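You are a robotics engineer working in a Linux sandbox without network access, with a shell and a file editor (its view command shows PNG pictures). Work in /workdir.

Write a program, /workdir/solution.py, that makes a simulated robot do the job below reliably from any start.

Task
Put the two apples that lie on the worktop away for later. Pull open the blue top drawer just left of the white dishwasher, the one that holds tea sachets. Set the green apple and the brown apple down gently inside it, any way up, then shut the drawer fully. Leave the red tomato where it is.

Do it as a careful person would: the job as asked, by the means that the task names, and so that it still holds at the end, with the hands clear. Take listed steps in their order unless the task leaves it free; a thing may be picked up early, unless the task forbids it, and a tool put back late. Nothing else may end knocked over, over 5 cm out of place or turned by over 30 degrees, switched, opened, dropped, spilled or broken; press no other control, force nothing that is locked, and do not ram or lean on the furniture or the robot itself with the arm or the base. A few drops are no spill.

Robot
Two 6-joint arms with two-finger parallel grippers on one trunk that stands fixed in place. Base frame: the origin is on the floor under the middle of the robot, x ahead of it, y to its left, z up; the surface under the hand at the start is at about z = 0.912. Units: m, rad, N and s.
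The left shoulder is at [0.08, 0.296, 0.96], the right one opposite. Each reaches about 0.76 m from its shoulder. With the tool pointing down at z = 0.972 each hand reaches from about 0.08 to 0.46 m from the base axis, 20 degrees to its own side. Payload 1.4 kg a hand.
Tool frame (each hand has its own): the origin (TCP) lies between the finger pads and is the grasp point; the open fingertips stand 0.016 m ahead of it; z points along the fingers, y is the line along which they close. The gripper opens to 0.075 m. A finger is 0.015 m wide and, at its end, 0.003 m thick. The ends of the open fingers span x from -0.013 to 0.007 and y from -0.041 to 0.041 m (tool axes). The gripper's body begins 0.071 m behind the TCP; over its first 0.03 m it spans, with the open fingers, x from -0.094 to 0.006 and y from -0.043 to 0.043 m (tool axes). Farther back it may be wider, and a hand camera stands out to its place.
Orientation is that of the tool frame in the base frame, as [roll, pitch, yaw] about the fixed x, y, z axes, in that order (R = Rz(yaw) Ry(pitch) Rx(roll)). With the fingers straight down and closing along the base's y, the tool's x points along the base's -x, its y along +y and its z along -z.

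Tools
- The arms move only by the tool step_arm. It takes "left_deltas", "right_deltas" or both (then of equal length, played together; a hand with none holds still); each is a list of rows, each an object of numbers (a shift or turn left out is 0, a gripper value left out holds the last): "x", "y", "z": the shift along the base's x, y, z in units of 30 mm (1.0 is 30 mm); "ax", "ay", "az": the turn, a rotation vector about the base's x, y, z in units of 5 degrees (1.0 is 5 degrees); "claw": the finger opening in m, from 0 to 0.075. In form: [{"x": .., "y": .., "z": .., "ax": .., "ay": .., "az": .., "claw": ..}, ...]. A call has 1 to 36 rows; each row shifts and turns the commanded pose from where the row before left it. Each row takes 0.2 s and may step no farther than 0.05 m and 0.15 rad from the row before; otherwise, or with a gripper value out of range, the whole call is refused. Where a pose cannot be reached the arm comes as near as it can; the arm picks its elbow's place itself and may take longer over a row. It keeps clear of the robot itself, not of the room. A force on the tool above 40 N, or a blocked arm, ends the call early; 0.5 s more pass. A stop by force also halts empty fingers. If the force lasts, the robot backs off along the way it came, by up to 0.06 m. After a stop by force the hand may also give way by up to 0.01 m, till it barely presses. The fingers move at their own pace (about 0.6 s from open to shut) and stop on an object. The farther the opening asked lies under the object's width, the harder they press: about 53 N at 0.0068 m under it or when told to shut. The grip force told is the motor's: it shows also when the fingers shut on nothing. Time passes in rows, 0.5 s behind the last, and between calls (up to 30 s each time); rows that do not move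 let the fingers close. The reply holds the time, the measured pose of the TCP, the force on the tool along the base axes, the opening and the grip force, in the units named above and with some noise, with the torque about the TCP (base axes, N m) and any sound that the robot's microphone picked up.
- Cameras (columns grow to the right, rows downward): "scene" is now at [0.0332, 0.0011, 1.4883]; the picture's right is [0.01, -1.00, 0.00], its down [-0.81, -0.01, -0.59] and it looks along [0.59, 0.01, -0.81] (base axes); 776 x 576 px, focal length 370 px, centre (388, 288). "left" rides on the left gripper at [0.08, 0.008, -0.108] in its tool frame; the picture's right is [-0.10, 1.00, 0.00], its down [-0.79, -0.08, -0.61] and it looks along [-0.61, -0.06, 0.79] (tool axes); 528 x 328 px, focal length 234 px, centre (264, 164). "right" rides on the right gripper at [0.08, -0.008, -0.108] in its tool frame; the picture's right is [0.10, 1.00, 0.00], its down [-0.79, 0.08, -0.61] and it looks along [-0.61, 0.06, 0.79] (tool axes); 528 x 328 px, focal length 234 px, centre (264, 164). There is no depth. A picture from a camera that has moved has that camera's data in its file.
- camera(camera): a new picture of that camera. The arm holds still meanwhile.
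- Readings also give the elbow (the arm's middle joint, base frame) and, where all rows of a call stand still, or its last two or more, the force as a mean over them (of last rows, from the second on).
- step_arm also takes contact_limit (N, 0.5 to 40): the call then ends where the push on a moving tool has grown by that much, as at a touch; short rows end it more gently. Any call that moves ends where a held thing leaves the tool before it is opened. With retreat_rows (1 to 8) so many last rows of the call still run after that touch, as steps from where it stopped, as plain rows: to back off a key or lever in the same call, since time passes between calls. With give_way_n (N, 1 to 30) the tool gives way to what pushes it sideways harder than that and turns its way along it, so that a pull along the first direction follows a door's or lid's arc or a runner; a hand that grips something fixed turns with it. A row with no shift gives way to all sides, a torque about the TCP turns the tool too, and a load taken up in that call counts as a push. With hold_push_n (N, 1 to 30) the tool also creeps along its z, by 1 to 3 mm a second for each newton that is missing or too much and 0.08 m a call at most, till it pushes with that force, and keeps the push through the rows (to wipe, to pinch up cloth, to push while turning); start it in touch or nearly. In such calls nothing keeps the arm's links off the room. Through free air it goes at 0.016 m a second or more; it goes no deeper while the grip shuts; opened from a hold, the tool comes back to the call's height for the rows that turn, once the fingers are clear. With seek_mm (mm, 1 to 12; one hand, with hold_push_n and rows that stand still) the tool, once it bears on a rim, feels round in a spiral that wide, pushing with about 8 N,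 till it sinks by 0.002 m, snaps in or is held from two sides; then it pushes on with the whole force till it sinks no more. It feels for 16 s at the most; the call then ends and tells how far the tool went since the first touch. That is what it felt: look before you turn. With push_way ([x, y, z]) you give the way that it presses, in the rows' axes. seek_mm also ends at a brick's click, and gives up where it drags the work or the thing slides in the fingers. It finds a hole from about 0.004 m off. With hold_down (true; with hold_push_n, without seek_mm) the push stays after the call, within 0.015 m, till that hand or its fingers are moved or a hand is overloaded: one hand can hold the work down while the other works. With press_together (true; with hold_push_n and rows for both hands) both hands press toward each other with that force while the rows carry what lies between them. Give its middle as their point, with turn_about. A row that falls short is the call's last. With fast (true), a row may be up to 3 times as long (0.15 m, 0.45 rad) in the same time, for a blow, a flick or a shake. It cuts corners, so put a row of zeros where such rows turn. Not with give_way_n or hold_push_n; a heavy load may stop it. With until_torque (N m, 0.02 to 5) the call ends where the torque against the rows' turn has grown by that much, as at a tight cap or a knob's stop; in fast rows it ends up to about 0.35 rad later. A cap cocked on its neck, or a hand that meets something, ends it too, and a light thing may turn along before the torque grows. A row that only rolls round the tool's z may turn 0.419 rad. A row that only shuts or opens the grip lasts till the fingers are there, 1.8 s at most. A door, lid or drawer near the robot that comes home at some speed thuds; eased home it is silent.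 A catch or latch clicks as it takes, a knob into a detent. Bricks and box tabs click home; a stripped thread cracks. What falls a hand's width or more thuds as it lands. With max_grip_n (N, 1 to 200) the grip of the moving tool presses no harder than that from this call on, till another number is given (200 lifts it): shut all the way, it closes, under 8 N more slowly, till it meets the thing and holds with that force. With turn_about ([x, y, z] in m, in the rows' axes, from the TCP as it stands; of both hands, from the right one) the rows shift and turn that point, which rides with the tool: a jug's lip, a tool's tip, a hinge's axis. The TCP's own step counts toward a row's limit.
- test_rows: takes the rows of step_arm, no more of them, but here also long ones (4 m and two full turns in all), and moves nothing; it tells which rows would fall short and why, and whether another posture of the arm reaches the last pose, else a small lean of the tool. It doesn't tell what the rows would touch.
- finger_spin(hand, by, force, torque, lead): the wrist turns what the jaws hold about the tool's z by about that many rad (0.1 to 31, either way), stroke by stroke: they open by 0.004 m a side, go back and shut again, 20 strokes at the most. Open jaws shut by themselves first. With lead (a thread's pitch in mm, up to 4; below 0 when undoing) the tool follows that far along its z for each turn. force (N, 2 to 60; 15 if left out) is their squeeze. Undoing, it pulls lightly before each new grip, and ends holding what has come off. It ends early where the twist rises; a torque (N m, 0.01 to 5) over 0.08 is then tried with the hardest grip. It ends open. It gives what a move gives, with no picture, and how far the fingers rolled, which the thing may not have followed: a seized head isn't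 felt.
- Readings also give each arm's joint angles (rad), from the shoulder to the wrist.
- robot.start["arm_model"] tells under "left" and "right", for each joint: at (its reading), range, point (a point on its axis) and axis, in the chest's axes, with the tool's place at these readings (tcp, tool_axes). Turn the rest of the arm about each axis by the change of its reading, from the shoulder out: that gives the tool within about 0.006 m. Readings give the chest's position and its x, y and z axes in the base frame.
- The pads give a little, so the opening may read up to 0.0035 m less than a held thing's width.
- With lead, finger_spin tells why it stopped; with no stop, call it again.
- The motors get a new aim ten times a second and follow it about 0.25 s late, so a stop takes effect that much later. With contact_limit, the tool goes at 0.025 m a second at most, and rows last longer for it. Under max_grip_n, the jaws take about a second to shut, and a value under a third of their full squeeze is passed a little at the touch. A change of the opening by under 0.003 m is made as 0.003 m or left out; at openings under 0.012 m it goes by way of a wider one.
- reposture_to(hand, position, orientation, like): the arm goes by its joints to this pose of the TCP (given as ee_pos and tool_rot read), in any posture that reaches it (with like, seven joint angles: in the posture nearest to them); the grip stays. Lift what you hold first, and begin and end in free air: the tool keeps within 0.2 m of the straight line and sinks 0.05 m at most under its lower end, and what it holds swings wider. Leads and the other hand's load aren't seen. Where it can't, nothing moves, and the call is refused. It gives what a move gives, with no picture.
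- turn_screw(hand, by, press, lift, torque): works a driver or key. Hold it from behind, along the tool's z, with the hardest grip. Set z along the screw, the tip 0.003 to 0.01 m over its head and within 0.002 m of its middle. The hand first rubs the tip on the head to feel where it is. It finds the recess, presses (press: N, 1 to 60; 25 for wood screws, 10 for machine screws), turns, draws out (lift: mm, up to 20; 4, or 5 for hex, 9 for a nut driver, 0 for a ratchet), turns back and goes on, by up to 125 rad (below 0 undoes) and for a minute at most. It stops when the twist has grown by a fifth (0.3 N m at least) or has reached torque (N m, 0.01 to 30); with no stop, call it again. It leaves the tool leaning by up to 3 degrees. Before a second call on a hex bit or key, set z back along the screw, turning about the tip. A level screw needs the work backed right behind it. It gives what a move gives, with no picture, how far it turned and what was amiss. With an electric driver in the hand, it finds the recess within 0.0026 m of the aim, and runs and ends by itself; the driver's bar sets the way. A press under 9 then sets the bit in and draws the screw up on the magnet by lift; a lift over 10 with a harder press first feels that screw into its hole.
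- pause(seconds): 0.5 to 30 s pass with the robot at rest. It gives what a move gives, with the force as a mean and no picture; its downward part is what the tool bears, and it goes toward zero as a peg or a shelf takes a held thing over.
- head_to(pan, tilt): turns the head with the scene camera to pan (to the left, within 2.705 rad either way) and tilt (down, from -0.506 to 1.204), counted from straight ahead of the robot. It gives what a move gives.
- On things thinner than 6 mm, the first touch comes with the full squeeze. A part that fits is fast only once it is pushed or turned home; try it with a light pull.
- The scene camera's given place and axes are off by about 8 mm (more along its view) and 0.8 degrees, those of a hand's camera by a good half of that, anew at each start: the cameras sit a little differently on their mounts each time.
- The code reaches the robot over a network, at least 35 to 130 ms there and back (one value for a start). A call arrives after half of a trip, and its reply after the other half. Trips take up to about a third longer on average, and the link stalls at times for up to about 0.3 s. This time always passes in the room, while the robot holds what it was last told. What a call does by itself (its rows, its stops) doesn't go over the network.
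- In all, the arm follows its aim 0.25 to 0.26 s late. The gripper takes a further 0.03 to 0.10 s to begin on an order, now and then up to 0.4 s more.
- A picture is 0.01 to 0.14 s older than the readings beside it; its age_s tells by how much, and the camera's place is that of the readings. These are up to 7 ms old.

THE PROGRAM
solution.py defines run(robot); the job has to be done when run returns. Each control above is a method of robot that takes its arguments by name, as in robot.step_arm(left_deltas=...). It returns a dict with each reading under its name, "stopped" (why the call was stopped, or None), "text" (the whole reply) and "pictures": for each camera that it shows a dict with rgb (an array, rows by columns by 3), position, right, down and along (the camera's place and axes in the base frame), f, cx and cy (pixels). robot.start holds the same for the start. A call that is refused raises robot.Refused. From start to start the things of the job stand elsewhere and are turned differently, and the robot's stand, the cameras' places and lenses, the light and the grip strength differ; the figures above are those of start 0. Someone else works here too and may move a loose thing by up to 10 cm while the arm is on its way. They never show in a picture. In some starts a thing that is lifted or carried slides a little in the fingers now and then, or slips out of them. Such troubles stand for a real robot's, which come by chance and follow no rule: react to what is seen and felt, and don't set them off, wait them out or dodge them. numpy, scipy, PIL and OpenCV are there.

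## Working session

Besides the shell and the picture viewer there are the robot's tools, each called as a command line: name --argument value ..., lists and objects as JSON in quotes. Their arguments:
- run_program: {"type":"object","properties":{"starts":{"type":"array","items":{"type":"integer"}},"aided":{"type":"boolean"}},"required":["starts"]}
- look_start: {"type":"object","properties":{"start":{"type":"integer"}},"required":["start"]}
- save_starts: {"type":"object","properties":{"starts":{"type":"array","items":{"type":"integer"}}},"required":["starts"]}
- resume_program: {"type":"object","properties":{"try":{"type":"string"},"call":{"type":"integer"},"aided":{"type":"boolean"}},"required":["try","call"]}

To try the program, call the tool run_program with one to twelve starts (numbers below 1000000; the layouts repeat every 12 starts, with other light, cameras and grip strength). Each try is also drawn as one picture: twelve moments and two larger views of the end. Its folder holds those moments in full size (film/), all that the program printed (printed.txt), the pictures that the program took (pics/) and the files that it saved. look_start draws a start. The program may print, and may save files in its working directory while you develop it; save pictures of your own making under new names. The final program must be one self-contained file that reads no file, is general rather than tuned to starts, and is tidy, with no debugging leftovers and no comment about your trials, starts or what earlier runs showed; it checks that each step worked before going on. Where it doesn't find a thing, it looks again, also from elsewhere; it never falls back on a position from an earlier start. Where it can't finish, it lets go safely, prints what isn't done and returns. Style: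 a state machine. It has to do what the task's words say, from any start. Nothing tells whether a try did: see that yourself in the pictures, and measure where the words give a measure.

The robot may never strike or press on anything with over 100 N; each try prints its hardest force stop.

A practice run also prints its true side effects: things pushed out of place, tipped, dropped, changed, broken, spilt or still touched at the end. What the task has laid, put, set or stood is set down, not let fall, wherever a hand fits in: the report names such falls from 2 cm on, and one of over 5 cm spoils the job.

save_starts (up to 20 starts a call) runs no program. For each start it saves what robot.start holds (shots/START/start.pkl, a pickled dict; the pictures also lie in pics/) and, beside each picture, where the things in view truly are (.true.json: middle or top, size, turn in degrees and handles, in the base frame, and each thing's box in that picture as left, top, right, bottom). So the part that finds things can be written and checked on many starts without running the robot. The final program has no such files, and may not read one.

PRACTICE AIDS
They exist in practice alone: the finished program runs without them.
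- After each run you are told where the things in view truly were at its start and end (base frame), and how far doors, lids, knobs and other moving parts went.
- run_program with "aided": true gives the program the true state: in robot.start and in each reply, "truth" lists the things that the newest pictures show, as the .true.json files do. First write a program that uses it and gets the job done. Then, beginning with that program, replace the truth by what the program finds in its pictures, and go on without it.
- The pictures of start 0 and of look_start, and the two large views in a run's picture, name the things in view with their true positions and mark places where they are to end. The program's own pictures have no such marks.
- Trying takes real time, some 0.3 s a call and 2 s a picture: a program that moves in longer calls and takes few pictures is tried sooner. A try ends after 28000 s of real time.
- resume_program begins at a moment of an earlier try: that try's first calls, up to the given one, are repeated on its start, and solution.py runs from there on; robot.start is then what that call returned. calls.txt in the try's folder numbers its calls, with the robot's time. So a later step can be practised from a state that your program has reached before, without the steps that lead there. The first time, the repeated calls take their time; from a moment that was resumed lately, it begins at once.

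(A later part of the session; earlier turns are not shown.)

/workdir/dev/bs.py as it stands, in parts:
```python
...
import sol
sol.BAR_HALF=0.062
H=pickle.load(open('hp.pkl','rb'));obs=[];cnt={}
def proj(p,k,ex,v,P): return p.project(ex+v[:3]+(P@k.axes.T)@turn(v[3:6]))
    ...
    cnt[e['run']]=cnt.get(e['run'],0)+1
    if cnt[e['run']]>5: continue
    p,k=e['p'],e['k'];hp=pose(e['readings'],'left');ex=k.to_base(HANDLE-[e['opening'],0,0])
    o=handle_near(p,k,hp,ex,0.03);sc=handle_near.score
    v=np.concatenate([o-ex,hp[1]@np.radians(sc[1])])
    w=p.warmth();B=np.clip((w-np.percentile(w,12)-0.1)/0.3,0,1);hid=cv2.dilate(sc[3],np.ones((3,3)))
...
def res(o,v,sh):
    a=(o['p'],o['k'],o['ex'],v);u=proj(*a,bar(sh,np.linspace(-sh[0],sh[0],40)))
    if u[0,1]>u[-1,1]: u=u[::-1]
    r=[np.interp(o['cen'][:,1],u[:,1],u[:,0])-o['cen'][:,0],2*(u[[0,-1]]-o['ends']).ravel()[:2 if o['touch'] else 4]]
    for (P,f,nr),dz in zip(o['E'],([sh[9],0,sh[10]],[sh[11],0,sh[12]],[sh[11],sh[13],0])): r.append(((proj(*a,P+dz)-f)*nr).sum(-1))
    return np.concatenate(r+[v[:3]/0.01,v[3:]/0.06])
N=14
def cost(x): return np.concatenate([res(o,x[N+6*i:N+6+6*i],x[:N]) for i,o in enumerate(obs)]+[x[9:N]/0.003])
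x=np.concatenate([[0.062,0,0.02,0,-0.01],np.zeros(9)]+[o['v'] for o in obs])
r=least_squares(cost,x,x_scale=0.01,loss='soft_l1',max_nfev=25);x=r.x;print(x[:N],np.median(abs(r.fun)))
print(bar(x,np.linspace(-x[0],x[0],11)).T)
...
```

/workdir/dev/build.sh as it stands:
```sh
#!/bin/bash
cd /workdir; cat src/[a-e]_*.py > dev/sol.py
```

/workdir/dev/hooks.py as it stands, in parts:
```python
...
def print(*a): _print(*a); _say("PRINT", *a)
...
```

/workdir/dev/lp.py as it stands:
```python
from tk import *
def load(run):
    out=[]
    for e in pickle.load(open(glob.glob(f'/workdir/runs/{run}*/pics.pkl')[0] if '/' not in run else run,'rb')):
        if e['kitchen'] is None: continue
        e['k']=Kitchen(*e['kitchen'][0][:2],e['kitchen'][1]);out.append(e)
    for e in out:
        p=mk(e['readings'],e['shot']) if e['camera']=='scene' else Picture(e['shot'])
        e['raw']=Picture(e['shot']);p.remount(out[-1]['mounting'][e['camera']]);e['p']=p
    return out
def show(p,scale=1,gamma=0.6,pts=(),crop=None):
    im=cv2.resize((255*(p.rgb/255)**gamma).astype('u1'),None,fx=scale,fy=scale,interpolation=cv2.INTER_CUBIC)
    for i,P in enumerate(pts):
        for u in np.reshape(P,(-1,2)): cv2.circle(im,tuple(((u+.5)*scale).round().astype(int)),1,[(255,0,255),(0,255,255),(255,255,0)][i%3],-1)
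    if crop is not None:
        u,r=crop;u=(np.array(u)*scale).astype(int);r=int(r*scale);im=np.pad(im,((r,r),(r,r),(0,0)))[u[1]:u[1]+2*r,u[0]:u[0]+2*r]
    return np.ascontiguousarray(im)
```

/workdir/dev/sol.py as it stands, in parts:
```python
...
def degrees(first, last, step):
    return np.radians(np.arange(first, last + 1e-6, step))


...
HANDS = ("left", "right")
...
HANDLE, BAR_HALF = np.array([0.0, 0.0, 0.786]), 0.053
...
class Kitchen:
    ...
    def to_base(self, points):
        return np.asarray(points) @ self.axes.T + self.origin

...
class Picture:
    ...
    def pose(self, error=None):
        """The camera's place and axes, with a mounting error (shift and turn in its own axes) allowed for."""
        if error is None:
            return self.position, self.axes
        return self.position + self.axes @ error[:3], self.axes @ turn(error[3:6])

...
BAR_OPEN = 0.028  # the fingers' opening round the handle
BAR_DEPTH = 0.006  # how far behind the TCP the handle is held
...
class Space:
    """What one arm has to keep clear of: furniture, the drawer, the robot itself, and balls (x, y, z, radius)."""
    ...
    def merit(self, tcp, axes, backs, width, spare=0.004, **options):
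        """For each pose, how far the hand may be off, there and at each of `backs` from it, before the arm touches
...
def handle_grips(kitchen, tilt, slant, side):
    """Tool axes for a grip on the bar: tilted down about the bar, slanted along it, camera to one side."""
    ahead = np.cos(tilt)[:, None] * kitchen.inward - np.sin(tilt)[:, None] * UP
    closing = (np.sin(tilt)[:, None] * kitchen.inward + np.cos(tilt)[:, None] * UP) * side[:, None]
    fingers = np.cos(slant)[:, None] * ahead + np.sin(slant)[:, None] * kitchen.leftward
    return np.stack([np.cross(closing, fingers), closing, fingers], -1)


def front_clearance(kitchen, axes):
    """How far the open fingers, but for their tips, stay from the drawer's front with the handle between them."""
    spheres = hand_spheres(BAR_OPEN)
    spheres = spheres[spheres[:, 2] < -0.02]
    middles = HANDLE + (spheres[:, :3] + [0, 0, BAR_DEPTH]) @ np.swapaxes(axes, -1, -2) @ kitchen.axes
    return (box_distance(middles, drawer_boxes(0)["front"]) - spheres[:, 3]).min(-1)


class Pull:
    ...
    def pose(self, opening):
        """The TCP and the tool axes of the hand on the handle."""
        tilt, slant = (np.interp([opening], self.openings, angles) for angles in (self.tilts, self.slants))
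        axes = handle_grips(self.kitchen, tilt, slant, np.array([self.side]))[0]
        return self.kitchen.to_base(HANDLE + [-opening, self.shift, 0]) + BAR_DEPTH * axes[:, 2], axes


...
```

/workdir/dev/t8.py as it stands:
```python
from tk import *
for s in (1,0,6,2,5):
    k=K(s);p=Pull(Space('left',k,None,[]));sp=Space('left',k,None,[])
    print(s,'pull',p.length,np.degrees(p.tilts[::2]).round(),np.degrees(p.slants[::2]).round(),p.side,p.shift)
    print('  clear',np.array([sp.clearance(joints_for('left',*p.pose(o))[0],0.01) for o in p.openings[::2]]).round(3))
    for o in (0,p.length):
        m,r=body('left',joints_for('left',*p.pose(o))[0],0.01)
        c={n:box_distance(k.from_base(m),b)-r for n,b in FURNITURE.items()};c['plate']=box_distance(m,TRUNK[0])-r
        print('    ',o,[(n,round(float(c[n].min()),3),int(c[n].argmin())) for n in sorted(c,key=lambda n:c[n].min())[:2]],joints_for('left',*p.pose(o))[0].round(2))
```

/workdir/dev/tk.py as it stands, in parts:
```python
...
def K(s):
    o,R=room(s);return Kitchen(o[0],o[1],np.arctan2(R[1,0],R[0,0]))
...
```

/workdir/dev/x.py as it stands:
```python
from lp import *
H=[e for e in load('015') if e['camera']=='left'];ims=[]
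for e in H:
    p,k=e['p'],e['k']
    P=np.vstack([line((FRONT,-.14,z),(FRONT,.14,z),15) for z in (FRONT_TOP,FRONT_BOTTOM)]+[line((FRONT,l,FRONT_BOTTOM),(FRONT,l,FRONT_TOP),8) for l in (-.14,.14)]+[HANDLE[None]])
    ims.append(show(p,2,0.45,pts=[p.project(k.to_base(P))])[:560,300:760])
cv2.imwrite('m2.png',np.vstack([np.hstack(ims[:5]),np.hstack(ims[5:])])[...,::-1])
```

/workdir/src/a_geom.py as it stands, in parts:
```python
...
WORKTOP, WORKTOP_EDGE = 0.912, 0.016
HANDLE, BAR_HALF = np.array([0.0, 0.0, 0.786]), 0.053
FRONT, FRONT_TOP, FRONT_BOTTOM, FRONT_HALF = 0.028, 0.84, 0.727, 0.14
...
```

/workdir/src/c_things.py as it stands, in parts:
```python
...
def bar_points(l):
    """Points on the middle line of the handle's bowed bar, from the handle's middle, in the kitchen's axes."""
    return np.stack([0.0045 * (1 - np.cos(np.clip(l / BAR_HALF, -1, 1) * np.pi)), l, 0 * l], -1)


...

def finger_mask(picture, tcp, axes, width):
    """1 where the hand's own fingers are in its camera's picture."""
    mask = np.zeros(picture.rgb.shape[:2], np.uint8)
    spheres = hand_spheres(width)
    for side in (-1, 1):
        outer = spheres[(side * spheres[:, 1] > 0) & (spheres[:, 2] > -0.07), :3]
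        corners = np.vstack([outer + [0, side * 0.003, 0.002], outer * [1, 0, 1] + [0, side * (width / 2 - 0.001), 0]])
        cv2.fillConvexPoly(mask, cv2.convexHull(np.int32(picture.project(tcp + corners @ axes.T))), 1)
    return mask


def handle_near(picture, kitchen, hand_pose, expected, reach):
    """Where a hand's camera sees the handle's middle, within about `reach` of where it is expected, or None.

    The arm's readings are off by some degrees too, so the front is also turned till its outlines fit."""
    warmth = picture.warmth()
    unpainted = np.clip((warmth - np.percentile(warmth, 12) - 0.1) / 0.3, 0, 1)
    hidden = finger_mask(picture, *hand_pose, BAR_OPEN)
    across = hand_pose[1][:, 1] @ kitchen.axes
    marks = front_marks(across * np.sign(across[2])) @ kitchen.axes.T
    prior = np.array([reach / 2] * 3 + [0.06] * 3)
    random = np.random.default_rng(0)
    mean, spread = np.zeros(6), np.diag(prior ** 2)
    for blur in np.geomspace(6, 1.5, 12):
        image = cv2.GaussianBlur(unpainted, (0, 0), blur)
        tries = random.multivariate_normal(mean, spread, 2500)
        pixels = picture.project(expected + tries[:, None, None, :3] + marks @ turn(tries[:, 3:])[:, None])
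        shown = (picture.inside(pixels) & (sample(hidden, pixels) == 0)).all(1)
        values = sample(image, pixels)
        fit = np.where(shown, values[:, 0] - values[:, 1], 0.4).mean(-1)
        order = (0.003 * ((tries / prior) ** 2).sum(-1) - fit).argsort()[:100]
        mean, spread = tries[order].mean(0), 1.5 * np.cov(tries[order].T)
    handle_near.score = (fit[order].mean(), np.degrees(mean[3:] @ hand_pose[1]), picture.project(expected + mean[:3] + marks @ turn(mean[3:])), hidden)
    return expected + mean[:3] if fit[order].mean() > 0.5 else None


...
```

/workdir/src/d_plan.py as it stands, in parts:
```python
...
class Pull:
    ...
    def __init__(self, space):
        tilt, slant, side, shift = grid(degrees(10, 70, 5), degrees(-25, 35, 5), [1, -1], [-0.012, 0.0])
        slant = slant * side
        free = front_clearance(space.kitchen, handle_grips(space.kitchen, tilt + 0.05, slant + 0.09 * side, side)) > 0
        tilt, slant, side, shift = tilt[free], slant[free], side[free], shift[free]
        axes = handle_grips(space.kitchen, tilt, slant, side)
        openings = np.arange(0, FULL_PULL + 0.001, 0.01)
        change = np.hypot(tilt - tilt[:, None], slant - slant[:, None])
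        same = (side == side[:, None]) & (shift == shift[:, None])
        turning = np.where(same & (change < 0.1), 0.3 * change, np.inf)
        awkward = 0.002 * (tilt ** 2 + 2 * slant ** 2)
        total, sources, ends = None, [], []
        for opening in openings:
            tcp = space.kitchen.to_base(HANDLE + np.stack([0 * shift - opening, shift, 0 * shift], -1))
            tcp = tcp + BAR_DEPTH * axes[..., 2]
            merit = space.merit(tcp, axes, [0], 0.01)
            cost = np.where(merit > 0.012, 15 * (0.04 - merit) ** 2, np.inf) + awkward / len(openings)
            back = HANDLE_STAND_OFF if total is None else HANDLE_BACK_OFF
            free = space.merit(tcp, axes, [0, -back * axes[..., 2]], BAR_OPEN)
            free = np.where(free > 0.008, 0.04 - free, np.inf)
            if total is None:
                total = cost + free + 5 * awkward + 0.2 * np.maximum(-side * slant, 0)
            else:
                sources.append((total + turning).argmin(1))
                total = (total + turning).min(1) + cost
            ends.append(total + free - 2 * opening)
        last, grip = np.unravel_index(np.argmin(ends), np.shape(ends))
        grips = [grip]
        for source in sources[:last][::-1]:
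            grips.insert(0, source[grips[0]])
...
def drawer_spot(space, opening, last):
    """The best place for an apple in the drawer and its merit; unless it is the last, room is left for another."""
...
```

View /workdir/dev/m2.png

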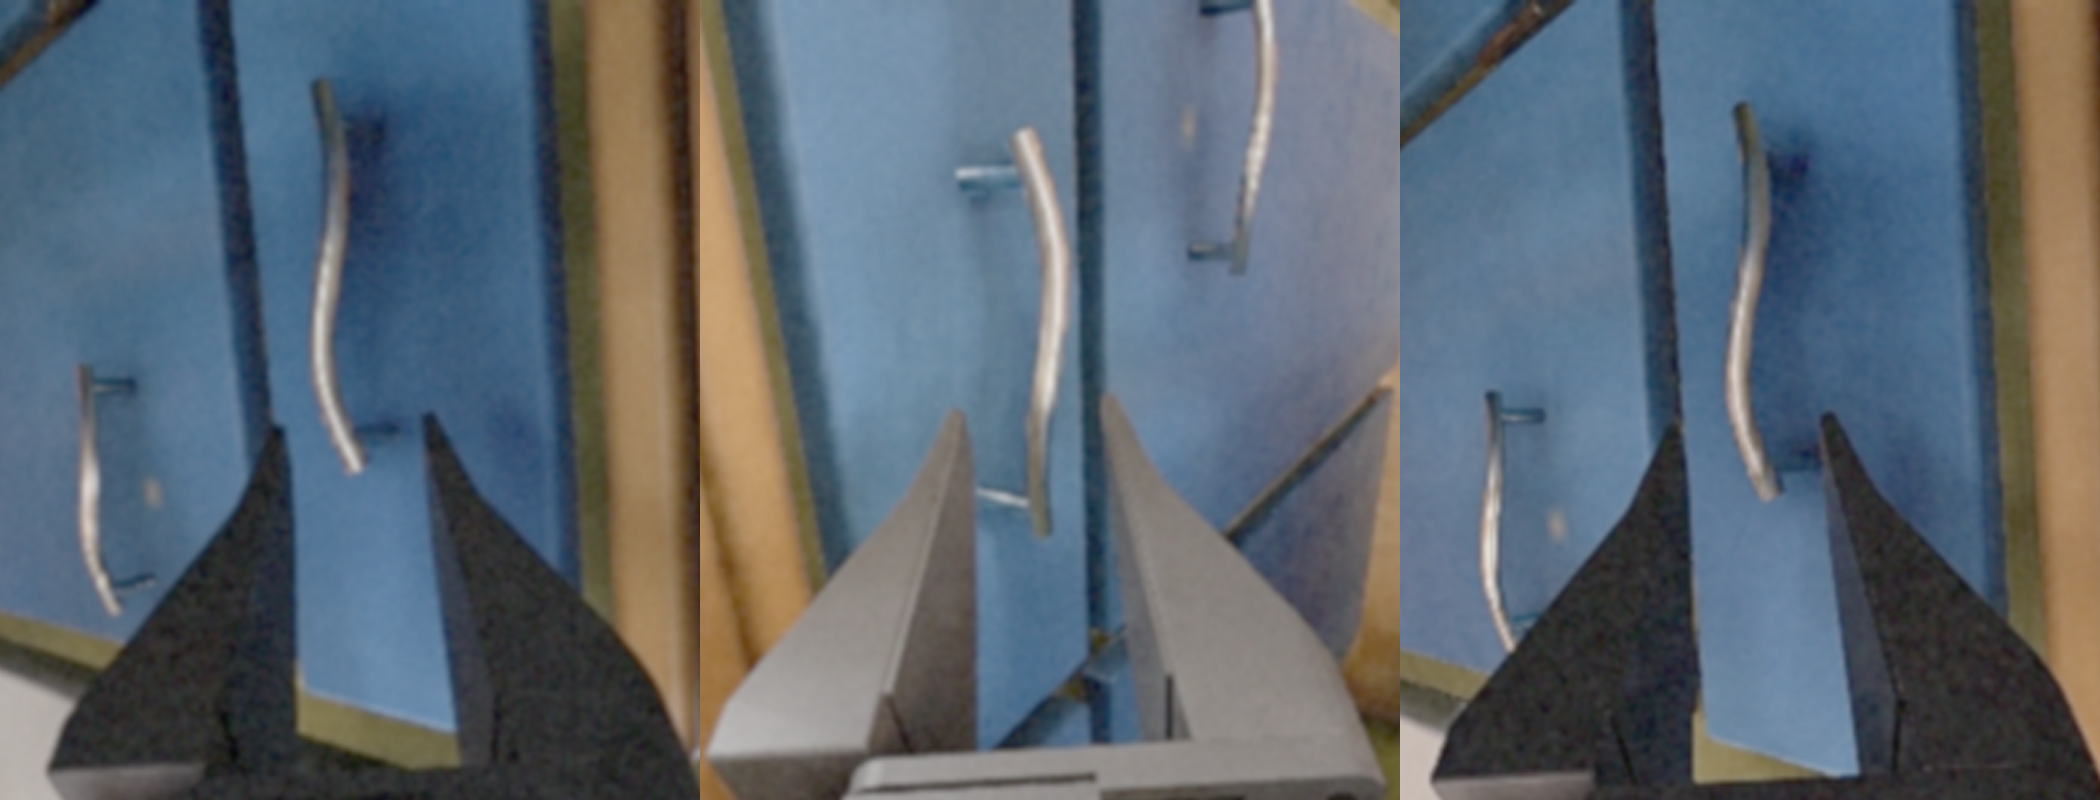

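```bash
cd /workdir/dev; sed -i 's/^cv2.imwrite/ims+=[0*ims[0]]*(10-len(ims))\ncv2.imwrite/' x.py; python3 x.py; grep -v "^$" ../runs/015_start1/log.txt | tail -32 | cut -c1-170
```

```text
PRINT 45 30 0.16 0.04
    route (([-0.93,  0.63,  1.8 , -0.01,  0.62,  1.45]), 0.054) 0.2s
17 travel t27 l 6 at [-0.1053 -0.1266  0.8707] cmd [ -4.7 -23.   84.1] got [-12.  -19.6  70.8] F [ 0.  0. -3.] w 0.075 0.1   
18  camera left []
    hand_mounting (([-0.7933,  0.5143,  0.5887]), (0.9833333333333333)) 0.4s
PRINT 45 25 0.08 0.03
    route (([-0.73,  0.83,  1.65, -0.14,  0.4 ,  1.61]), 0.03) 0.1s
19 travel t28 l 3 at [-0.0493 -0.058   0.8491] cmd [ 54.   72.8 -33.4] got [ 56.   68.6 -21.6] F [-4. -0.  0.] w 0.075 0.1   
20  camera left []
    hand_mounting (([-0.2374,  0.5674,  0.5159]), (0.9666666666666667)) 0.3s
PRINT 60 10 0.14 0.04
    route (([-0.65,  0.67,  1.39,  0.54,  0.1 ,  1.69]), 0.026) 0.3s
21 travel t32 l 11 at [-0.0682 -0.056   0.9017] cmd [-19.7   3.7  56.3] got [-18.9   2.   52.6] F [-8. -1. -2.] w 0.075 0.0   
22  camera left []
    hand_mounting (([-0.1347,  1.2072,  0.8846]), (0.8666666666666667)) 0.3s
PRINT 68 5 0.1 0.01
PRINT 55 10 0.065 0.02
PRINT 40 0 0.14 0.04
    route (([-0.48,  0.48,  2.02, -0.22, -0.23,  1.77]), 0.041) 0.1s
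23 travel t34 l 4 at [-0.1069 -0.0283  0.8686] cmd [-39.   26.  -25.7] got [-38.6  27.7 -33.1] F [ 6.  1. -1.] w 0.075 0.0   
24  camera left []
    hand_mounting (([-0.3186,  0.6168,  0.4216]), (0.9833333333333333)) 0.3s
PRINT 20 10 0.13 0.04
    route (([-0.59,  0.77,  2.31, -1.17, -0.  ,  1.64]), 0.06) 0.1s
25 travel t35 l 4 at [-0.1182 -0.0514  0.8422] cmd [-13.4 -24.2 -38.8] got [-11.3 -23.  -26.4] F [1. 1. 4.] w 0.075 0.0   
26  camera left []
    hand_mounting (([-0.6886,  0.9313,  0.1679]), (0.95)) 0.4s
PRINT 20 10 0.06 0.04
    route (([-0.6 ,  0.96,  1.98, -1.02, -0.  ,  1.64]), 0.05) 0.1s
27 travel t37 l 3 at [-0.0585 -0.0413  0.8056] cmd [ 62.7  10.9 -36. ] got [ 59.7  10.1 -36.6] F [-5. -1.  4.] w 0.075 0.0   
28  camera left []
    hand_mounting (([-0., -0., -0.]), (0.7)) 0.3s
```

View /workdir/dev/m2.png

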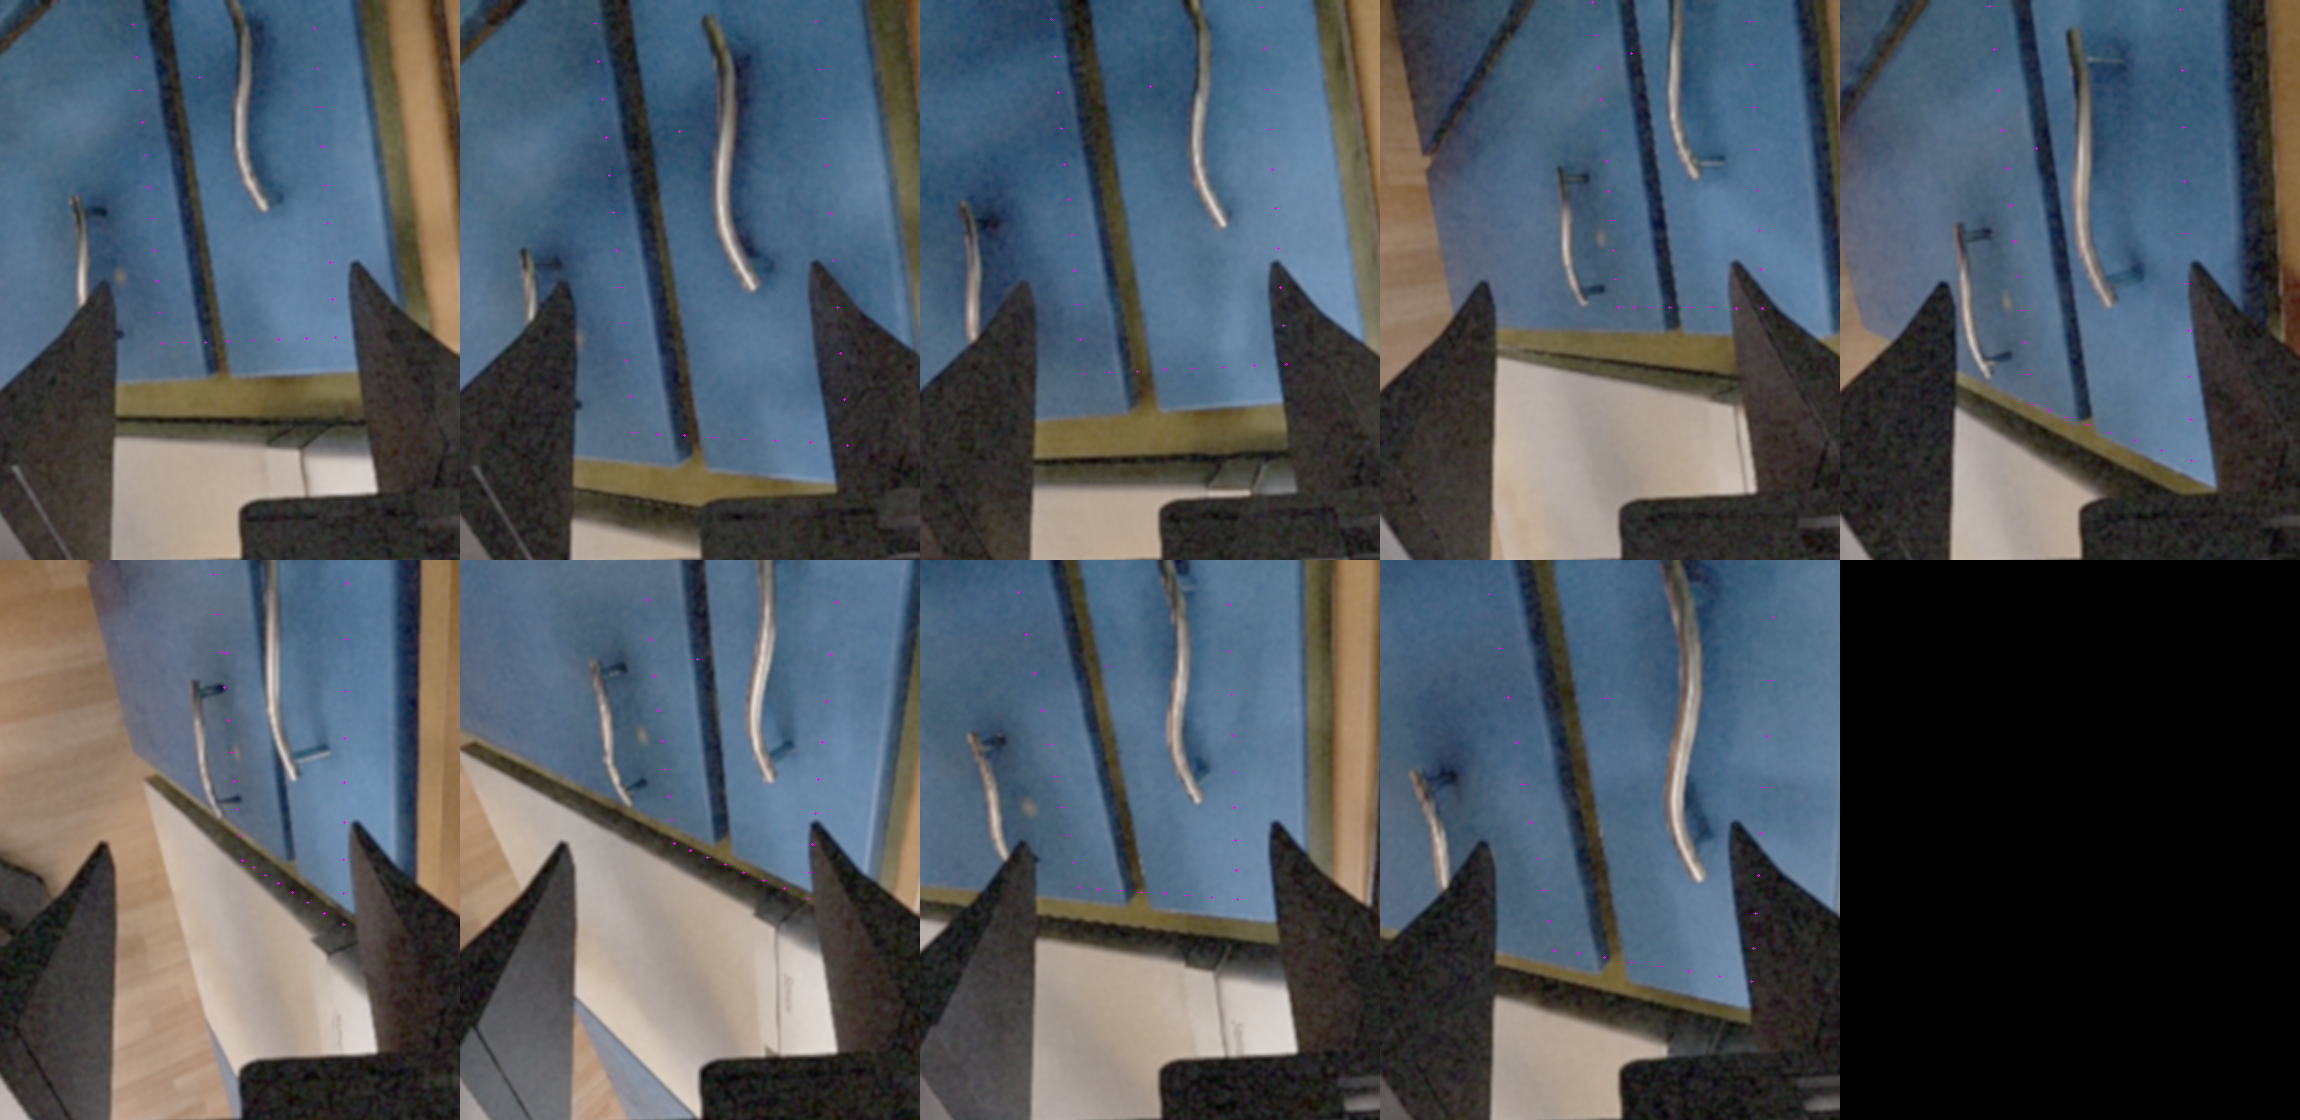

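```bash
cd /workdir; python3 - <<'E'
s=open('src/c_things.py').read()
s=s.replace('''    """Points on the middle line of the handle's bowed bar, from the handle's middle, in the kitchen's axes."""
    return np.stack([0.0045 * (1 - np.cos(np.clip(l / BAR_HALF, -1, 1) * np.pi)), l, 0 * l], -1)''','''    """Points on the middle line of the handle's wavy bar, from the handle's middle, in the kitchen's axes."""
    part = l / BAR_HALF
    return np.stack([0 * l, l, 0.009 * part - 0.013 * part ** 3], -1)''')
s=s.replace("def finger_mask(picture, tcp, axes, width)","def finger_mask(picture, tcp, axes, width)").replace("finger_mask(picture, *hand_pose, BAR_OPEN)","finger_mask(picture, *hand_pose)").replace("values[:, 1], 0.4)","values[:, 1], 0.2)")
open('src/c_things.py','w').write(s)
s=open('src/a_geom.py').read()
s=s.replace("0.786]), 0.053","0.786]), 0.06")
open('src/a_geom.py','w').write(s)
s=open('dev/bs.py').read()
s=s.replace("sol.BAR_HALF=0.062\n","").replace("H=pickle.load(open('hp.pkl','rb'));","H=pickle.load(open('hp.pkl','rb'))+[dict(e,run='015') for e in load('015') if e['camera']=='left'];").replace(">5: continue",">(9 if e['run']=='015' else 2): continue")
s=s.replace("hp=pose(e['readings'],'left');","hp=pose(e['readings'],'left')+(e['readings']['left_width'],);").replace("o=handle_near(p,k,hp,ex,0.03);","o=handle_near(p,k,hp,ex,0.04);").replace("    v=np.concatenate([o-ex","    if o is None: print('none',e['n']);continue\n    v=np.concatenate([o-ex")
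s=s.replace("2*(u[[0,-1]]-o['ends']).ravel()[:2 if o['touch'] else 4]","2*(u[[0,-1]]-o['ends']).ravel()[2*int(o['ends'][0,1]<2):2 if o['touch'] else 4]")
s=s.replace("x=np.concatenate([[0.062,0,0.02,0,-0.01],np.zeros(9)]","x=np.concatenate([[0.06,0,0,0,0,0.009,0,-0.013,0],np.zeros(5)]").replace("[x[9:N]/0.003])","[x[9:N]/0.001,x[[1,3,6,8]]/1e-5])").replace("nr,16)","nr,8)").replace("max_nfev=25","max_nfev=40")
open('dev/bs.py','w').write(s)
E
cd dev; ./build.sh; time python3 bs.py
```

```text
none 22
26
[ 0.0548  0.      0.0066 -0.     -0.0016  0.0167  0.     -0.0219  0.     -0.0072 -0.0035 -0.0006 -0.0005  0.001 ] 0.42101602757410816
[[ 0.0044  0.0031  0.0018  0.0009  0.0002  0.      0.0002  0.0009  0.0018  0.0031  0.0044]
 [-0.0548 -0.0438 -0.0329 -0.0219 -0.011   0.      0.011   0.0219  0.0329  0.0438  0.0548]
 [ 0.0014 -0.0037 -0.0056 -0.005  -0.0029  0.      0.0029  0.005   0.0056  0.0037 -0.0014]]
008_start0 13 [-6.  9.  5.] [ 2.8  0.4 -2. ] [16, 20, 15] 0.53 True [ 9. 11.]
008_start0 16 [-4.  8.  6.] [ 2.5 -0.  -1.5] [15, 12, 0] 0.75 False [10. 13.]
009_start11 15 [-4. -8. 22.] [-0.7  1.6 -0.6] [18, 17, 16] 0.54 False [6. 9.]
009_start11 17 [-1. -8. 24.] [-0.5  1.8 -0.5] [17, 14, 14] 0.77 False [ 8. 11.]
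009_start2 14 [-7. 11.  7.] [ 2.9  1.  -1.4] [20, 16, 13] 0.76 True [ 8. 11.]
009_start2 17 [-3. 10.  8.] [ 2.8 -0.  -1. ] [18, 13, 0] 0.71 False [10. 12.]
009_start5 14 [-8.  1. -1.] [-0.6 -1.4 -3.3] [15, 25, 0] 0.55 False [ 6. 10.]
009_start5 16 [-8.  1. -1.] [-1.3  0.2 -3.2] [14, 26, 0] 0.45 True [ 6. 12.]
009_start6 14 [-9.  4.  6.] [ 1.4  0.4 -0.1] [19, 17, 14] 0.66 False [ 6. 10.]
009_start6 17 [-6.  4.  9.] [ 0.6  0.4 -0.2] [17, 15, 0] 0.67 True [ 8.  12.4]
012_start4 14 [-4. -8. 17.] [0.2 1.4 5.1] [20, 18, 14] 0.82 False [ 8. 10.]
012_start4 17 [-1. -8. 23.] [-0.3  2.6  5.3] [19, 16, 0] 0.68 True [ 9. 12.]
012_start7 14 [-10.  17.  -2.] [ 4.4  3.3 -1.2] [19, 21, 3] 0.56 True [ 6. 10.]
012_start7 19 [-8. 12.  1.] [ 4.6 -1.7 -1.5] [15, 15, 0] 0.75 True [ 7. 11.]
012_start8 14 [-8. -0. 13.] [ 1.3  1.7 -0.5] [19, 18, 15] 0.48 False [6. 9.]
012_start8 17 [-5. -0. 16.] [ 0.6  2.4 -0.6] [18, 16, 0] 0.59 True [ 6. 11.]
012_start9 14 [-10.  12.   4.] [3.9 3.8 2.7] [21, 17, 4] 0.63 True [ 5. 10.]
012_start9 17 [-5.  8.  3.] [3.8 4.6 2.6] [18, 15, 0] 0.65 True [ 7. 11.]
015 12 [ -9.  21. -21.] [5.8 2.5 8.8] [16, 13, 23] 0.71 False [6. 8.]
015 14 [ -3.  18. -20.] [5.6 2.1 8.2] [15, 13, 17] 0.8 False [ 9. 11.]
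015 16 [ -3.  22. -23.] [6.  4.4 8.2] [17, 18, 17] 1.02 False [7. 9.]
015 18 [ -4.  20. -26.] [6.6 0.2 8.8] [17, 6, 13] 0.86 False [5. 6.]
015 20 [ -8.  18. -15.] [7.4 0.5 7.5] [13, 15, 22] 0.83 False [6. 9.]
015 24 [ -5.  27. -17.] [ 8.2 -1.   3. ] [16, 19, 19] 0.48 False [7. 9.]
015 26 [-14.  33. -11.] [8.4 0.4 5.1] [15, 21, 24] 0.54 False [7. 9.]
015 28 [-16.  25. -15.] [8.2 0.1 5.2] [13, 20, 19] 0.64 False [10. 12.]
real	0m37.646s
user	0m39.349s
sys	0m2.042s
```

```bash
cd /workdir/runs; for r in 009_start11 012_start4 012_start8 012_start7 012_start9 008_start0; do echo $r; grep -E "take_handle t|handle_shift" $r/log.txt | head -11 | tail -6 | cut -c1-190; done
```

```text
009_start11
16 take_handle t24 l 3 at [-0.0267 -0.0295  0.7977] cmd [ 15.2  15.6 -22.1] got [ 14.2  13.  -20.2] F [-6. -1.  3.] w 0.0281 0.1   
    handle_shift ((-0.00099999999999998), ((0.8382447), (0.0), (-4.0))) 0.0s
18 take_handle t25 l 1 at [-0.0187 -0.0233  0.7929] cmd [ 5.7  6.5 -7.1] got [ 8.   6.3 -4.8] F [-0.  0.  1.] w 0.0281 0.0   
19 take_handle t26 l 1 at [-0.0191 -0.0231  0.7913] cmd [-2.3  0.3 -2.3] got [-0.4  0.1 -1.6] F [-2. -1.  2.] w 0.0281 0.0   
20 take_handle t27 l 1 at [-0.0197 -0.0238  0.7904] cmd [-1.9  0.1 -0.7] got [-0.6 -0.7 -0.9] F [-1. -1.  2.] w 0.0281 0.0   
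21 take_handle t29 l 7 at [ 0.0001 -0.0064  0.7733] cmd [ 21.2  16.  -17.8] got [ 19.8  17.4 -17.1] F [-6. -2.  2.] w 0.0281 0.0 {'contact_limit': 10}  
012_start4
15 take_handle t25 l 2 at [-0.0213 -0.0344  0.796 ] cmd [ 12.6  17.2 -19.7] got [ 14.7  11.5 -18.8] F [-3. -0.  3.] w 0.0281 0.1   
16 take_handle t26 l 1 at [-0.0232 -0.0278  0.7954] cmd [-2.   5.7 -0.9] got [-1.9  6.6 -0.6] F [-4. -1.  2.] w 0.0281 0.1   
    handle_shift ((-0.00099999999999998), ((0.786199), (0.0), (0.0))) 0.0s
18 take_handle t27 l 1 at [-0.0197 -0.0235  0.7919] cmd [ 3.6  3.2 -4.7] got [ 3.5  4.3 -3.5] F [-5. -1.  0.] w 0.0281 0.0   
19 take_handle t29 l 6 at [-0.0015 -0.0084  0.7786] cmd [ 18.8  17.2 -15.8] got [ 18.3  15.1 -13.3] F [-20.  -4.   8.] w 0.0279 0.0   
20 take_handle t30 l 1 at [-0.001  -0.0077  0.78  ] cmd [0. 0. 0.] got [0.5 0.6 1.4] F [-10.  -4.   5.] w 0.0132 57.8 {'max_grip_n': 200}  
012_start8
16 take_handle t26 l 1 at [-0.019  -0.0276  0.7986] cmd [-3.3  4.4 -3.5] got [-2.9  5.5 -4.6] F [-4. -2.  2.] w 0.0283 0.2   
    handle_shift ((2.0816681711721685e-17), ((0.8336161), (-0.008), (-4.0))) 0.0s
18 take_handle t27 l 1 at [-0.0142 -0.0254  0.7988] cmd [ 3.9  3.  -2.5] got [4.8 2.2 0.2] F [-7. -2.  2.] w 0.0283 0.1   
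19 take_handle t28 l 1 at [-0.0153 -0.0242  0.7951] cmd [-0.9  0.8 -2.7] got [-1.1  1.1 -3.7] F [ 2. -1. -1.] w 0.0283 0.0   
20 take_handle t30 l 7 at [-0.0036 -0.0132  0.7853] cmd [ 18.8  17.2 -15.8] got [11.7 11.1 -9.8] F [-2. -0.  2.] w 0.0283 0.1  stopped in row 7 (left hand): the force on the tool passed its 
21 take_handle t31 l 1 at [-0.0025 -0.0135  0.7863] cmd [0. 0. 0.] got [ 1.1 -0.3  1. ] F [-5. -1.  2.] w 0.0105 58.9 {'max_grip_n': 200}  
012_start7
16 take_handle t27 l 1 at [-0.0083 -0.0319  0.8177] cmd [-0.1  4.  -4.7] got [0.1 0.7 0.2] F [-19.  -5.   8.] w 0.0281 0.1   
17 take_handle t28 l 1 at [-0.0082 -0.0314  0.8173] cmd [-0.3  3.3 -4.9] got [ 0.1  0.5 -0.4] F [-24.  -6.  11.] w 0.0277 0.1   
18 take_handle t29 l 1 at [-0.0081 -0.0313  0.8167] cmd [-0.3  2.8 -4.5] got [ 0.1  0.1 -0.6] F [-26.  -7.  14.] w 0.0274 0.1   
    handle_shift ((-0.004999999999999984), ((0.80071664), (-0.016), (-8.0))) 0.0s
20 take_handle t31 l 1 at [-0.0103 -0.031   0.8169] cmd [  0.7   6.7 -11.5] got [-2.3  0.3  0.2] F [-2. -1.  2.] w 0.0284 0.0  stopped in row 1 (left hand): the force on the tool passed its 
25 take_handle t39 l 1 at [-0.2113 -0.084   0.9625] cmd [0. 0. 0.] got [-0.1  0.1 -0.1] F [ 4.  0. -1.] w 0.0284 0.1   
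012_start9
16 take_handle t26 l 1 at [-0.012  -0.0286  0.8084] cmd [-1.7  2.4 -3.7] got [-1.3  2.4 -3.5] F [-6. -2.  2.] w 0.0285 0.0   
    handle_shift ((-0.002999999999999982), ((0.8894599), (-0.016), (-4.0))) 0.0s
18 take_handle t28 l 1 at [-0.0119 -0.024   0.7997] cmd [ 2.   4.  -6.2] got [ 0.1  4.6 -8.7] F [-8. -2.  3.] w 0.0285 0.1   
19 take_handle t28 l 1 at [-0.0093 -0.0243  0.803 ] cmd [ 1.9 -0.6  2.5] got [ 2.5 -0.3  3.3] F [-8. -1.  2.] w 0.0285 0.1   
20 take_handle t30 l 7 at [-0.011  -0.0233  0.8028] cmd [ 18.8  17.2 -15.8] got [-1.7  1.  -0.2] F [ 1. -0. -0.] w 0.0285 0.1  stopped in row 5 (left hand): the force on the tool passed its 
21 take_handle t31 l 1 at [-0.0096 -0.0233  0.805 ] cmd [0. 0. 0.] got [ 1.4 -0.   2.2] F [-0. -1.  2.] w 0.0066 51.8 {'max_grip_n': 200}  
008_start0
15 take_handle t23 l 1 at [-0.0193 -0.0242  0.8051] cmd [-5.3  4.8 -5.9] got [-4.7  7.6 -3.5] F [ 3. -1.  1.] w 0.0276 0.0   
17 take_handle t24 l 2 at [-0.0084 -0.0438  0.7938] cmd [ 14.7 -22.8  -7.4] got [ 10.9 -19.5 -11.3] F [-8.  0.  3.] w 0.0276 0.0   
18 take_handle t25 l 1 at [-0.0038 -0.0482  0.797 ] cmd [ 3.8 -3.2  3.9] got [ 4.7 -4.4  3.2] F [-2. -0.  1.] w 0.0276 0.0   
19 take_handle t26 l 6 at [ 0.0047 -0.0441  0.7936] cmd [ 17.9  13.5 -15. ] got [ 8.5  4.1 -3.4] F [2. 1. 1.] w 0.0276 0.1 {'contact_limit': 10} stopped in row 5 (left hand): the force on th
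20 take_handle t27 l 1 at [ 0.0037 -0.0441  0.7935] cmd [-2.  -1.5  1.7] got [-1.   0.  -0.1] F [0. 1. 0.] w 0.0276 0.1   
21 take_handle t28 l 1 at [ 0.005  -0.0446  0.7967] cmd [0. 0. 0.] got [ 1.3 -0.6  3.2] F [ 3. -0.  0.] w 0.0148 53.3 {'max_grip_n': 200}  
```

```bash
cd /workdir/dev; cat > t9.py <<'E'
from tk import *
for s,sides in ((1,(1,)),(0,(1,)),(6,(1,)),(2,(1,)),(5,(1,-1))):
  k=K(s);sp=Space('left',k,None,[])
  for side in sides:
    sl=np.arange(-5,40,5) if s!=5 else np.arange(-30,40,5)
    print('stand',s,'side',side,'(pull cm / start merit mm)');print('   ',''.join(f'{x:7d}' for x in sl))
    for t in range(20,70,5):
        ax=handle_grips(k,np.radians(t+0*sl),np.radians(sl),side+0*sl)
        fr=front_clearance(k,handle_grips(k,np.radians(t+0*sl)+0.05,np.radians(sl)+0.09*side,side+0*sl))>0
        op=np.arange(0,0.3,0.01)
        M=np.array([sp.merit(k.to_base(HANDLE+[-o,-0.012,-0.004])+BAR_DEPTH*ax[:,:,2],ax,[0],0.01) for o in op])
        F=np.array([sp.merit(k.to_base(HANDLE+[-o,-0.012,-0.004])+BAR_DEPTH*ax[:,:,2],ax,[0,-0.04*ax[:,:,2]],BAR_OPEN) for o in op])
        ok=np.cumprod(M>0.012,0)*(F>0.008)
        print(t,' ',''.join(f"{int((ok[:,i]*np.arange(30)).max()):3d}/{M[0,i]*1000:2.0f}{' ' if fr[i] else 'x'}" if ok[:,i].any() else '    .  ' for i in range(len(sl))))
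E
python3 t9.py
```

```text
stand 1 side 1 (pull cm / start merit mm)
         -5      0      5     10     15     20     25     30     35
20    17/22  17/22  16/22  15/21  14/21  14/21  15/21  15/21  16/22x
25    20/22  19/22  19/22  18/22  18/21  18/21  19/21  19/22  20/22x
30    18/22  20/23  19/22  19/22  19/22  19/22  21/22  22/22  22/22x
35    18/23  20/23  20/23  20/22  19/22  20/22  22/22  24/23x 24/22x
40    21/24  21/24  21/23  20/23  20/23  21/23  23/23  25/23x 27/16x
45    21/24  22/25  22/24  21/24  21/24  22/24  24/21x 26/13x    .  
50    20/25  23/26  23/25  22/25  22/23  23/16     .      .      .  
55    20/22  24/22  24/20  23/18  23/12     .      .      .      .  
60    20/15  24/15  25/13     .      .      .      .      .      .  
65       .      .      .      .      .      .      .      .      .  
stand 0 side 1 (pull cm / start merit mm)
         -5      0      5     10     15     20     25     30     35
20    19/22  19/22  18/22  17/21  17/21  16/21  16/21  16/21  16/22x
25    20/22  19/22  19/22  18/22  18/21  18/21  20/21  20/22  20/22x
30    18/22  20/23  19/22  19/22  19/22  19/22  21/22  23/22  24/22x
35    16/23  20/23  20/23  19/22  19/22  20/22  22/22  24/23x 27/22x
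40    14/23  18/24  20/23  20/23  20/23  21/23  23/23  24/23x 29/18x
45    12/23  17/24  21/24  21/24  21/24  22/24  23/22x 25/15x    .  
50    11/23  15/24  20/25  22/25  22/24  23/18     .      .      .  
55    10/17  15/21  19/19  23/19  23/14     .      .      .      .  
60       .      .      .      .      .      .      .      .      .  
65       .      .      .      .      .      .      .      .      .  
stand 6 side 1 (pull cm / start merit mm)
         -5      0      5     10     15     20     25     30     35
20    20/22  19/22  18/22  18/21  17/21  18/21  20/21  21/21  21/20x
25    20/22  19/22  19/22  18/22  18/21  19/21  21/21  23/22  25/17x
30    20/22  20/23  19/22  19/22  19/22  19/22  21/22  23/22  29/14x
35    21/23  20/23  20/23  20/22  19/22  20/22  22/22  24/16x    .  
40    19/16  21/20  21/21  20/22  20/21  21/18  23/14     .      .  
45       .      .      .      .      .      .      .      .      .  
50       .      .      .      .      .      .      .      .      .  
55       .      .      .      .      .      .      .      .      .  
60       .      .      .      .      .      .      .      .      .  
65       .      .      .      .      .      .      .      .      .  
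stand 2 side 1 (pull cm / start merit mm)
         -5      0      5     10     15     20     25     30     35
20    19/22  19/22  18/22  18/21  17/21  18/21  20/21  22/17     .  
25    20/22  19/22  19/22  18/22  18/21  19/21  21/21  23/15     .  
30    17/16  20/21  19/22  19/22  19/22  19/21  21/16     .      .  
35       .      .   20/15  19/16  19/16  20/14     .      .      .  
40       .      .      .      .      .      .      .      .      .  
45       .      .      .      .      .      .      .      .      .  
50       .      .      .      .      .      .      .      .      .  
55       .      .      .      .      .      .      .      .      .  
60       .      .      .      .      .      .      .      .      .  
65       .      .      .      .      .      .      .      .      .  
stand 5 side 1 (pull cm / start merit mm)
        -30    -25    -20    -15    -10     -5      0      5     10     15     20     25     30     35
20       .      .      .      .      .      .      .      .      .      .      .      .      .      .  
25       .      .      .      .      .      .      .      .      .      .      .      .      .      .  
30       .      .      .      .      .      .      .      .      .      .      .      .      .      .  
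35       .      .      .      .      .      .      .    0/17   0/16     .      .      .      .      .  
40       .      .      .      .      .      .      .    0/20   2/21   1/22   1/23   2/23   2/23x  2/19x
45       .      .      .      .      .      .      .    0/20   3/21   3/22   3/23   3/24x  3/16x    .  
50       .      .      .      .      .      .      .      .    3/22   5/23   4/19   4/13x    .      .  
55       .      .      .      .      .      .      .      .    3/16   6/13     .      .      .      .  
60       .      .      .      .      .      .      .      .      .      .      .      .      .      .  
65       .      .      .      .      .      .      .      .      .      .      .      .      .      .  
stand 5 side -1 (pull cm / start merit mm)
        -30    -25    -20    -15    -10     -5      0      5     10     15     20     25     30     35
20    12/21   8/21   8/21   4/21   4/21   5/22   1/19     .      .      .      .      .      .      .  
25    13/21   8/21   8/21   5/21   5/22   5/22   6/22     .      .      .      .      .      .      .  
30    13/16   9/22   8/22   6/22   6/22   6/22   7/23   7/22   0/16     .      .      .      .      .  
35       .   10/22   9/22   6/22   6/22   7/23   7/23   8/23   9/23   2/23   0/18   0/14     .      .  
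40       .   10/21   9/23   8/23   7/23   8/23   8/24   9/24   9/23  10/23   6/23   3/24   2/24   1/19 
45       .   11/17x 10/24  10/24   9/24   9/24   9/25  10/24  10/24  11/24   8/24   5/24   3/25   2/17 
50       .   12/14x 11/20  11/25  11/25  12/25  11/26  11/25  11/25  11/25  11/25   7/25   5/23   4/15 
55       .      .      .   12/14  12/19  13/20  13/22  13/22  12/22  12/22  13/22  10/21   8/20   6/13 
60       .      .      .      .      .   13/13  14/15  14/15  14/15  14/15  14/14  12/14  10/14     .  
65       .      .      .      .      .      .      .      .      .      .      .      .      .      .  
```

```bash
cd /workdir; python3 - <<'E'
s=open('src/d_plan.py').read()
s=s.replace("degrees(10, 70, 5), degrees(-25, 35, 5), [1, -1], [-0.012, 0.0])\n        slant = slant * side\n","degrees(15, 65, 5), degrees(-40, 40, 5), [1, -1], [-0.012, 0.0])\n")
s=s.replace("        awkward = 0.002 * (tilt ** 2 + 2 * slant ** 2)\n","        askance = 1 - np.cos(tilt) * np.cos(0.45 - side * slant)\n")
s=s.replace(" + awkward / len(openings)","").replace("total = cost + free + 5 * awkward + 0.2 * np.maximum(-side * slant, 0)","total = cost + free + 0.25 * askance")
open('src/d_plan.py','w').write(s)
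E
cd dev; ./build.sh; python3 t8.py; cat > t10.py <<'E'
from tk import *
for s in (1,0,6,2,5):
    k=K(s)
    for h in HANDS:
        o=[]
        for op in (0.17,0.19,0.21,0.23,0.25,0.28):
            spot,m=drawer_spot(Space(h,k,op,[]),op,False);o.append(round(float(m),3))
        print(s,h,o)
E
python3 t10.py
```

```text
1 pull 0.22 [30. 30. 30. 30. 30. 30. 30. 30. 30. 30. 30. 30.] [30. 30. 30. 30. 30. 30. 30. 30. 30. 30. 30. 30.] 1 -0.012
  clear [0.022 0.041 0.055 0.06  0.06  0.06  0.06  0.06  0.06  0.05  0.033 0.019]
     0 [('frame', 0.022, 14), ('board', 0.031, 59)] [-0.67  1.2   1.39 -0.52  0.42  1.64]
     0.22 [('pantry', 0.019, 74), ('plate', 0.044, 9)] [-0.58  0.87  2.49 -1.31  0.34  1.68]
0 pull 0.23 [30. 30. 30. 30. 30. 30. 30. 30. 30. 30. 30. 30.] [30. 30. 30. 30. 30. 30. 30. 30. 30. 30. 30. 30.] 1 -0.012
  clear [0.022 0.041 0.055 0.06  0.06  0.06  0.06  0.06  0.06  0.05  0.033 0.019]
     0 [('frame', 0.022, 14), ('board', 0.031, 59)] [-0.57  1.22  1.34 -0.51  0.33  1.68]
     0.23 [('pantry', 0.014, 74), ('plate', 0.066, 9)] [-0.4   0.88  2.47 -1.32  0.18  1.76]
6 pull 0.23 [30. 30. 30. 30. 30. 30. 30. 30. 30. 30. 30. 30.] [30. 30. 30. 30. 30. 30. 30. 30. 30. 30. 30. 30.] 1 -0.012
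  clear [0.022 0.041 0.055 0.06  0.06  0.06  0.06  0.06  0.06  0.05  0.033 0.019]
     0 [('frame', 0.022, 14), ('board', 0.031, 59)] [-0.59  1.42  0.88 -0.26  0.35  1.68]
     0.23 [('pantry', 0.014, 74), ('plate', 0.103, 9)] [-0.46  0.9   2.27 -1.14  0.23  1.74]
2 pull 0.3 [30. 30. 30. 30. 30. 30. 30. 30. 30. 30. 30. 30. 30. 30. 30. 30.] [35. 35. 35. 35. 35. 35. 35. 35. 35. 35. 35. 40. 40. 40. 40. 40.] -1 -0.012
  clear [0.022 0.041 0.06  0.06  0.06  0.06  0.06  0.06  0.06  0.06  0.046 0.038 0.026 0.022 0.022 0.022]
     0 [('dishwasher', 0.022, 74), ('frame', 0.023, 15)] [-0.38  1.37  0.93 -0.29  0.25 -1.37]
     0.3 [('pantry', 0.022, 48), ('pantry handle', 0.055, 4)] [-0.04  0.82  2.45 -1.3   0.02 -1.22]
5 pull 0.13 [15. 15. 15. 15. 15. 15. 15.] [-35. -35. -35. -35. -35. -35. -35.] -1 -0.012
  clear [0.018 0.041 0.053 0.044 0.036 0.034 0.034]
     0 [('next drawer', 0.018, 11), ('frame', 0.022, 13)] [ 0.94  1.02  1.77  0.35 -1.36 -0.15]
     0.13 [('plate', 0.034, 74), ('pantry', 0.041, 3)] [ 1.27  1.13  1.71  1.27 -1.18  0.86]
1 left [0.002, 0.004, 0.012, 0.016, 0.017, 0.019]
1 right [-0.001, 0.001, 0.001, 0.002, 0.008, 0.013]
0 left [0.0, 0.004, 0.009, 0.014, 0.017, 0.019]
0 right [-0.009, -0.009, -0.001, 0.001, 0.005, 0.011]
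6 left [-0.003, -0.0, 0.002, 0.007, 0.009, 0.015]
6 right [-0.01, -0.009, -0.001, 0.001, 0.002, 0.008]
2 left [-0.008, -0.004, -0.002, 0.003, 0.006, 0.012]
2 right [-0.015, -0.009, -0.007, -0.003, -0.002, -0.002]
5 left [0.003, 0.009, 0.017, 0.017, 0.019, 0.024]
5 right [-inf, -inf, -inf, -inf, -inf, -inf]
```

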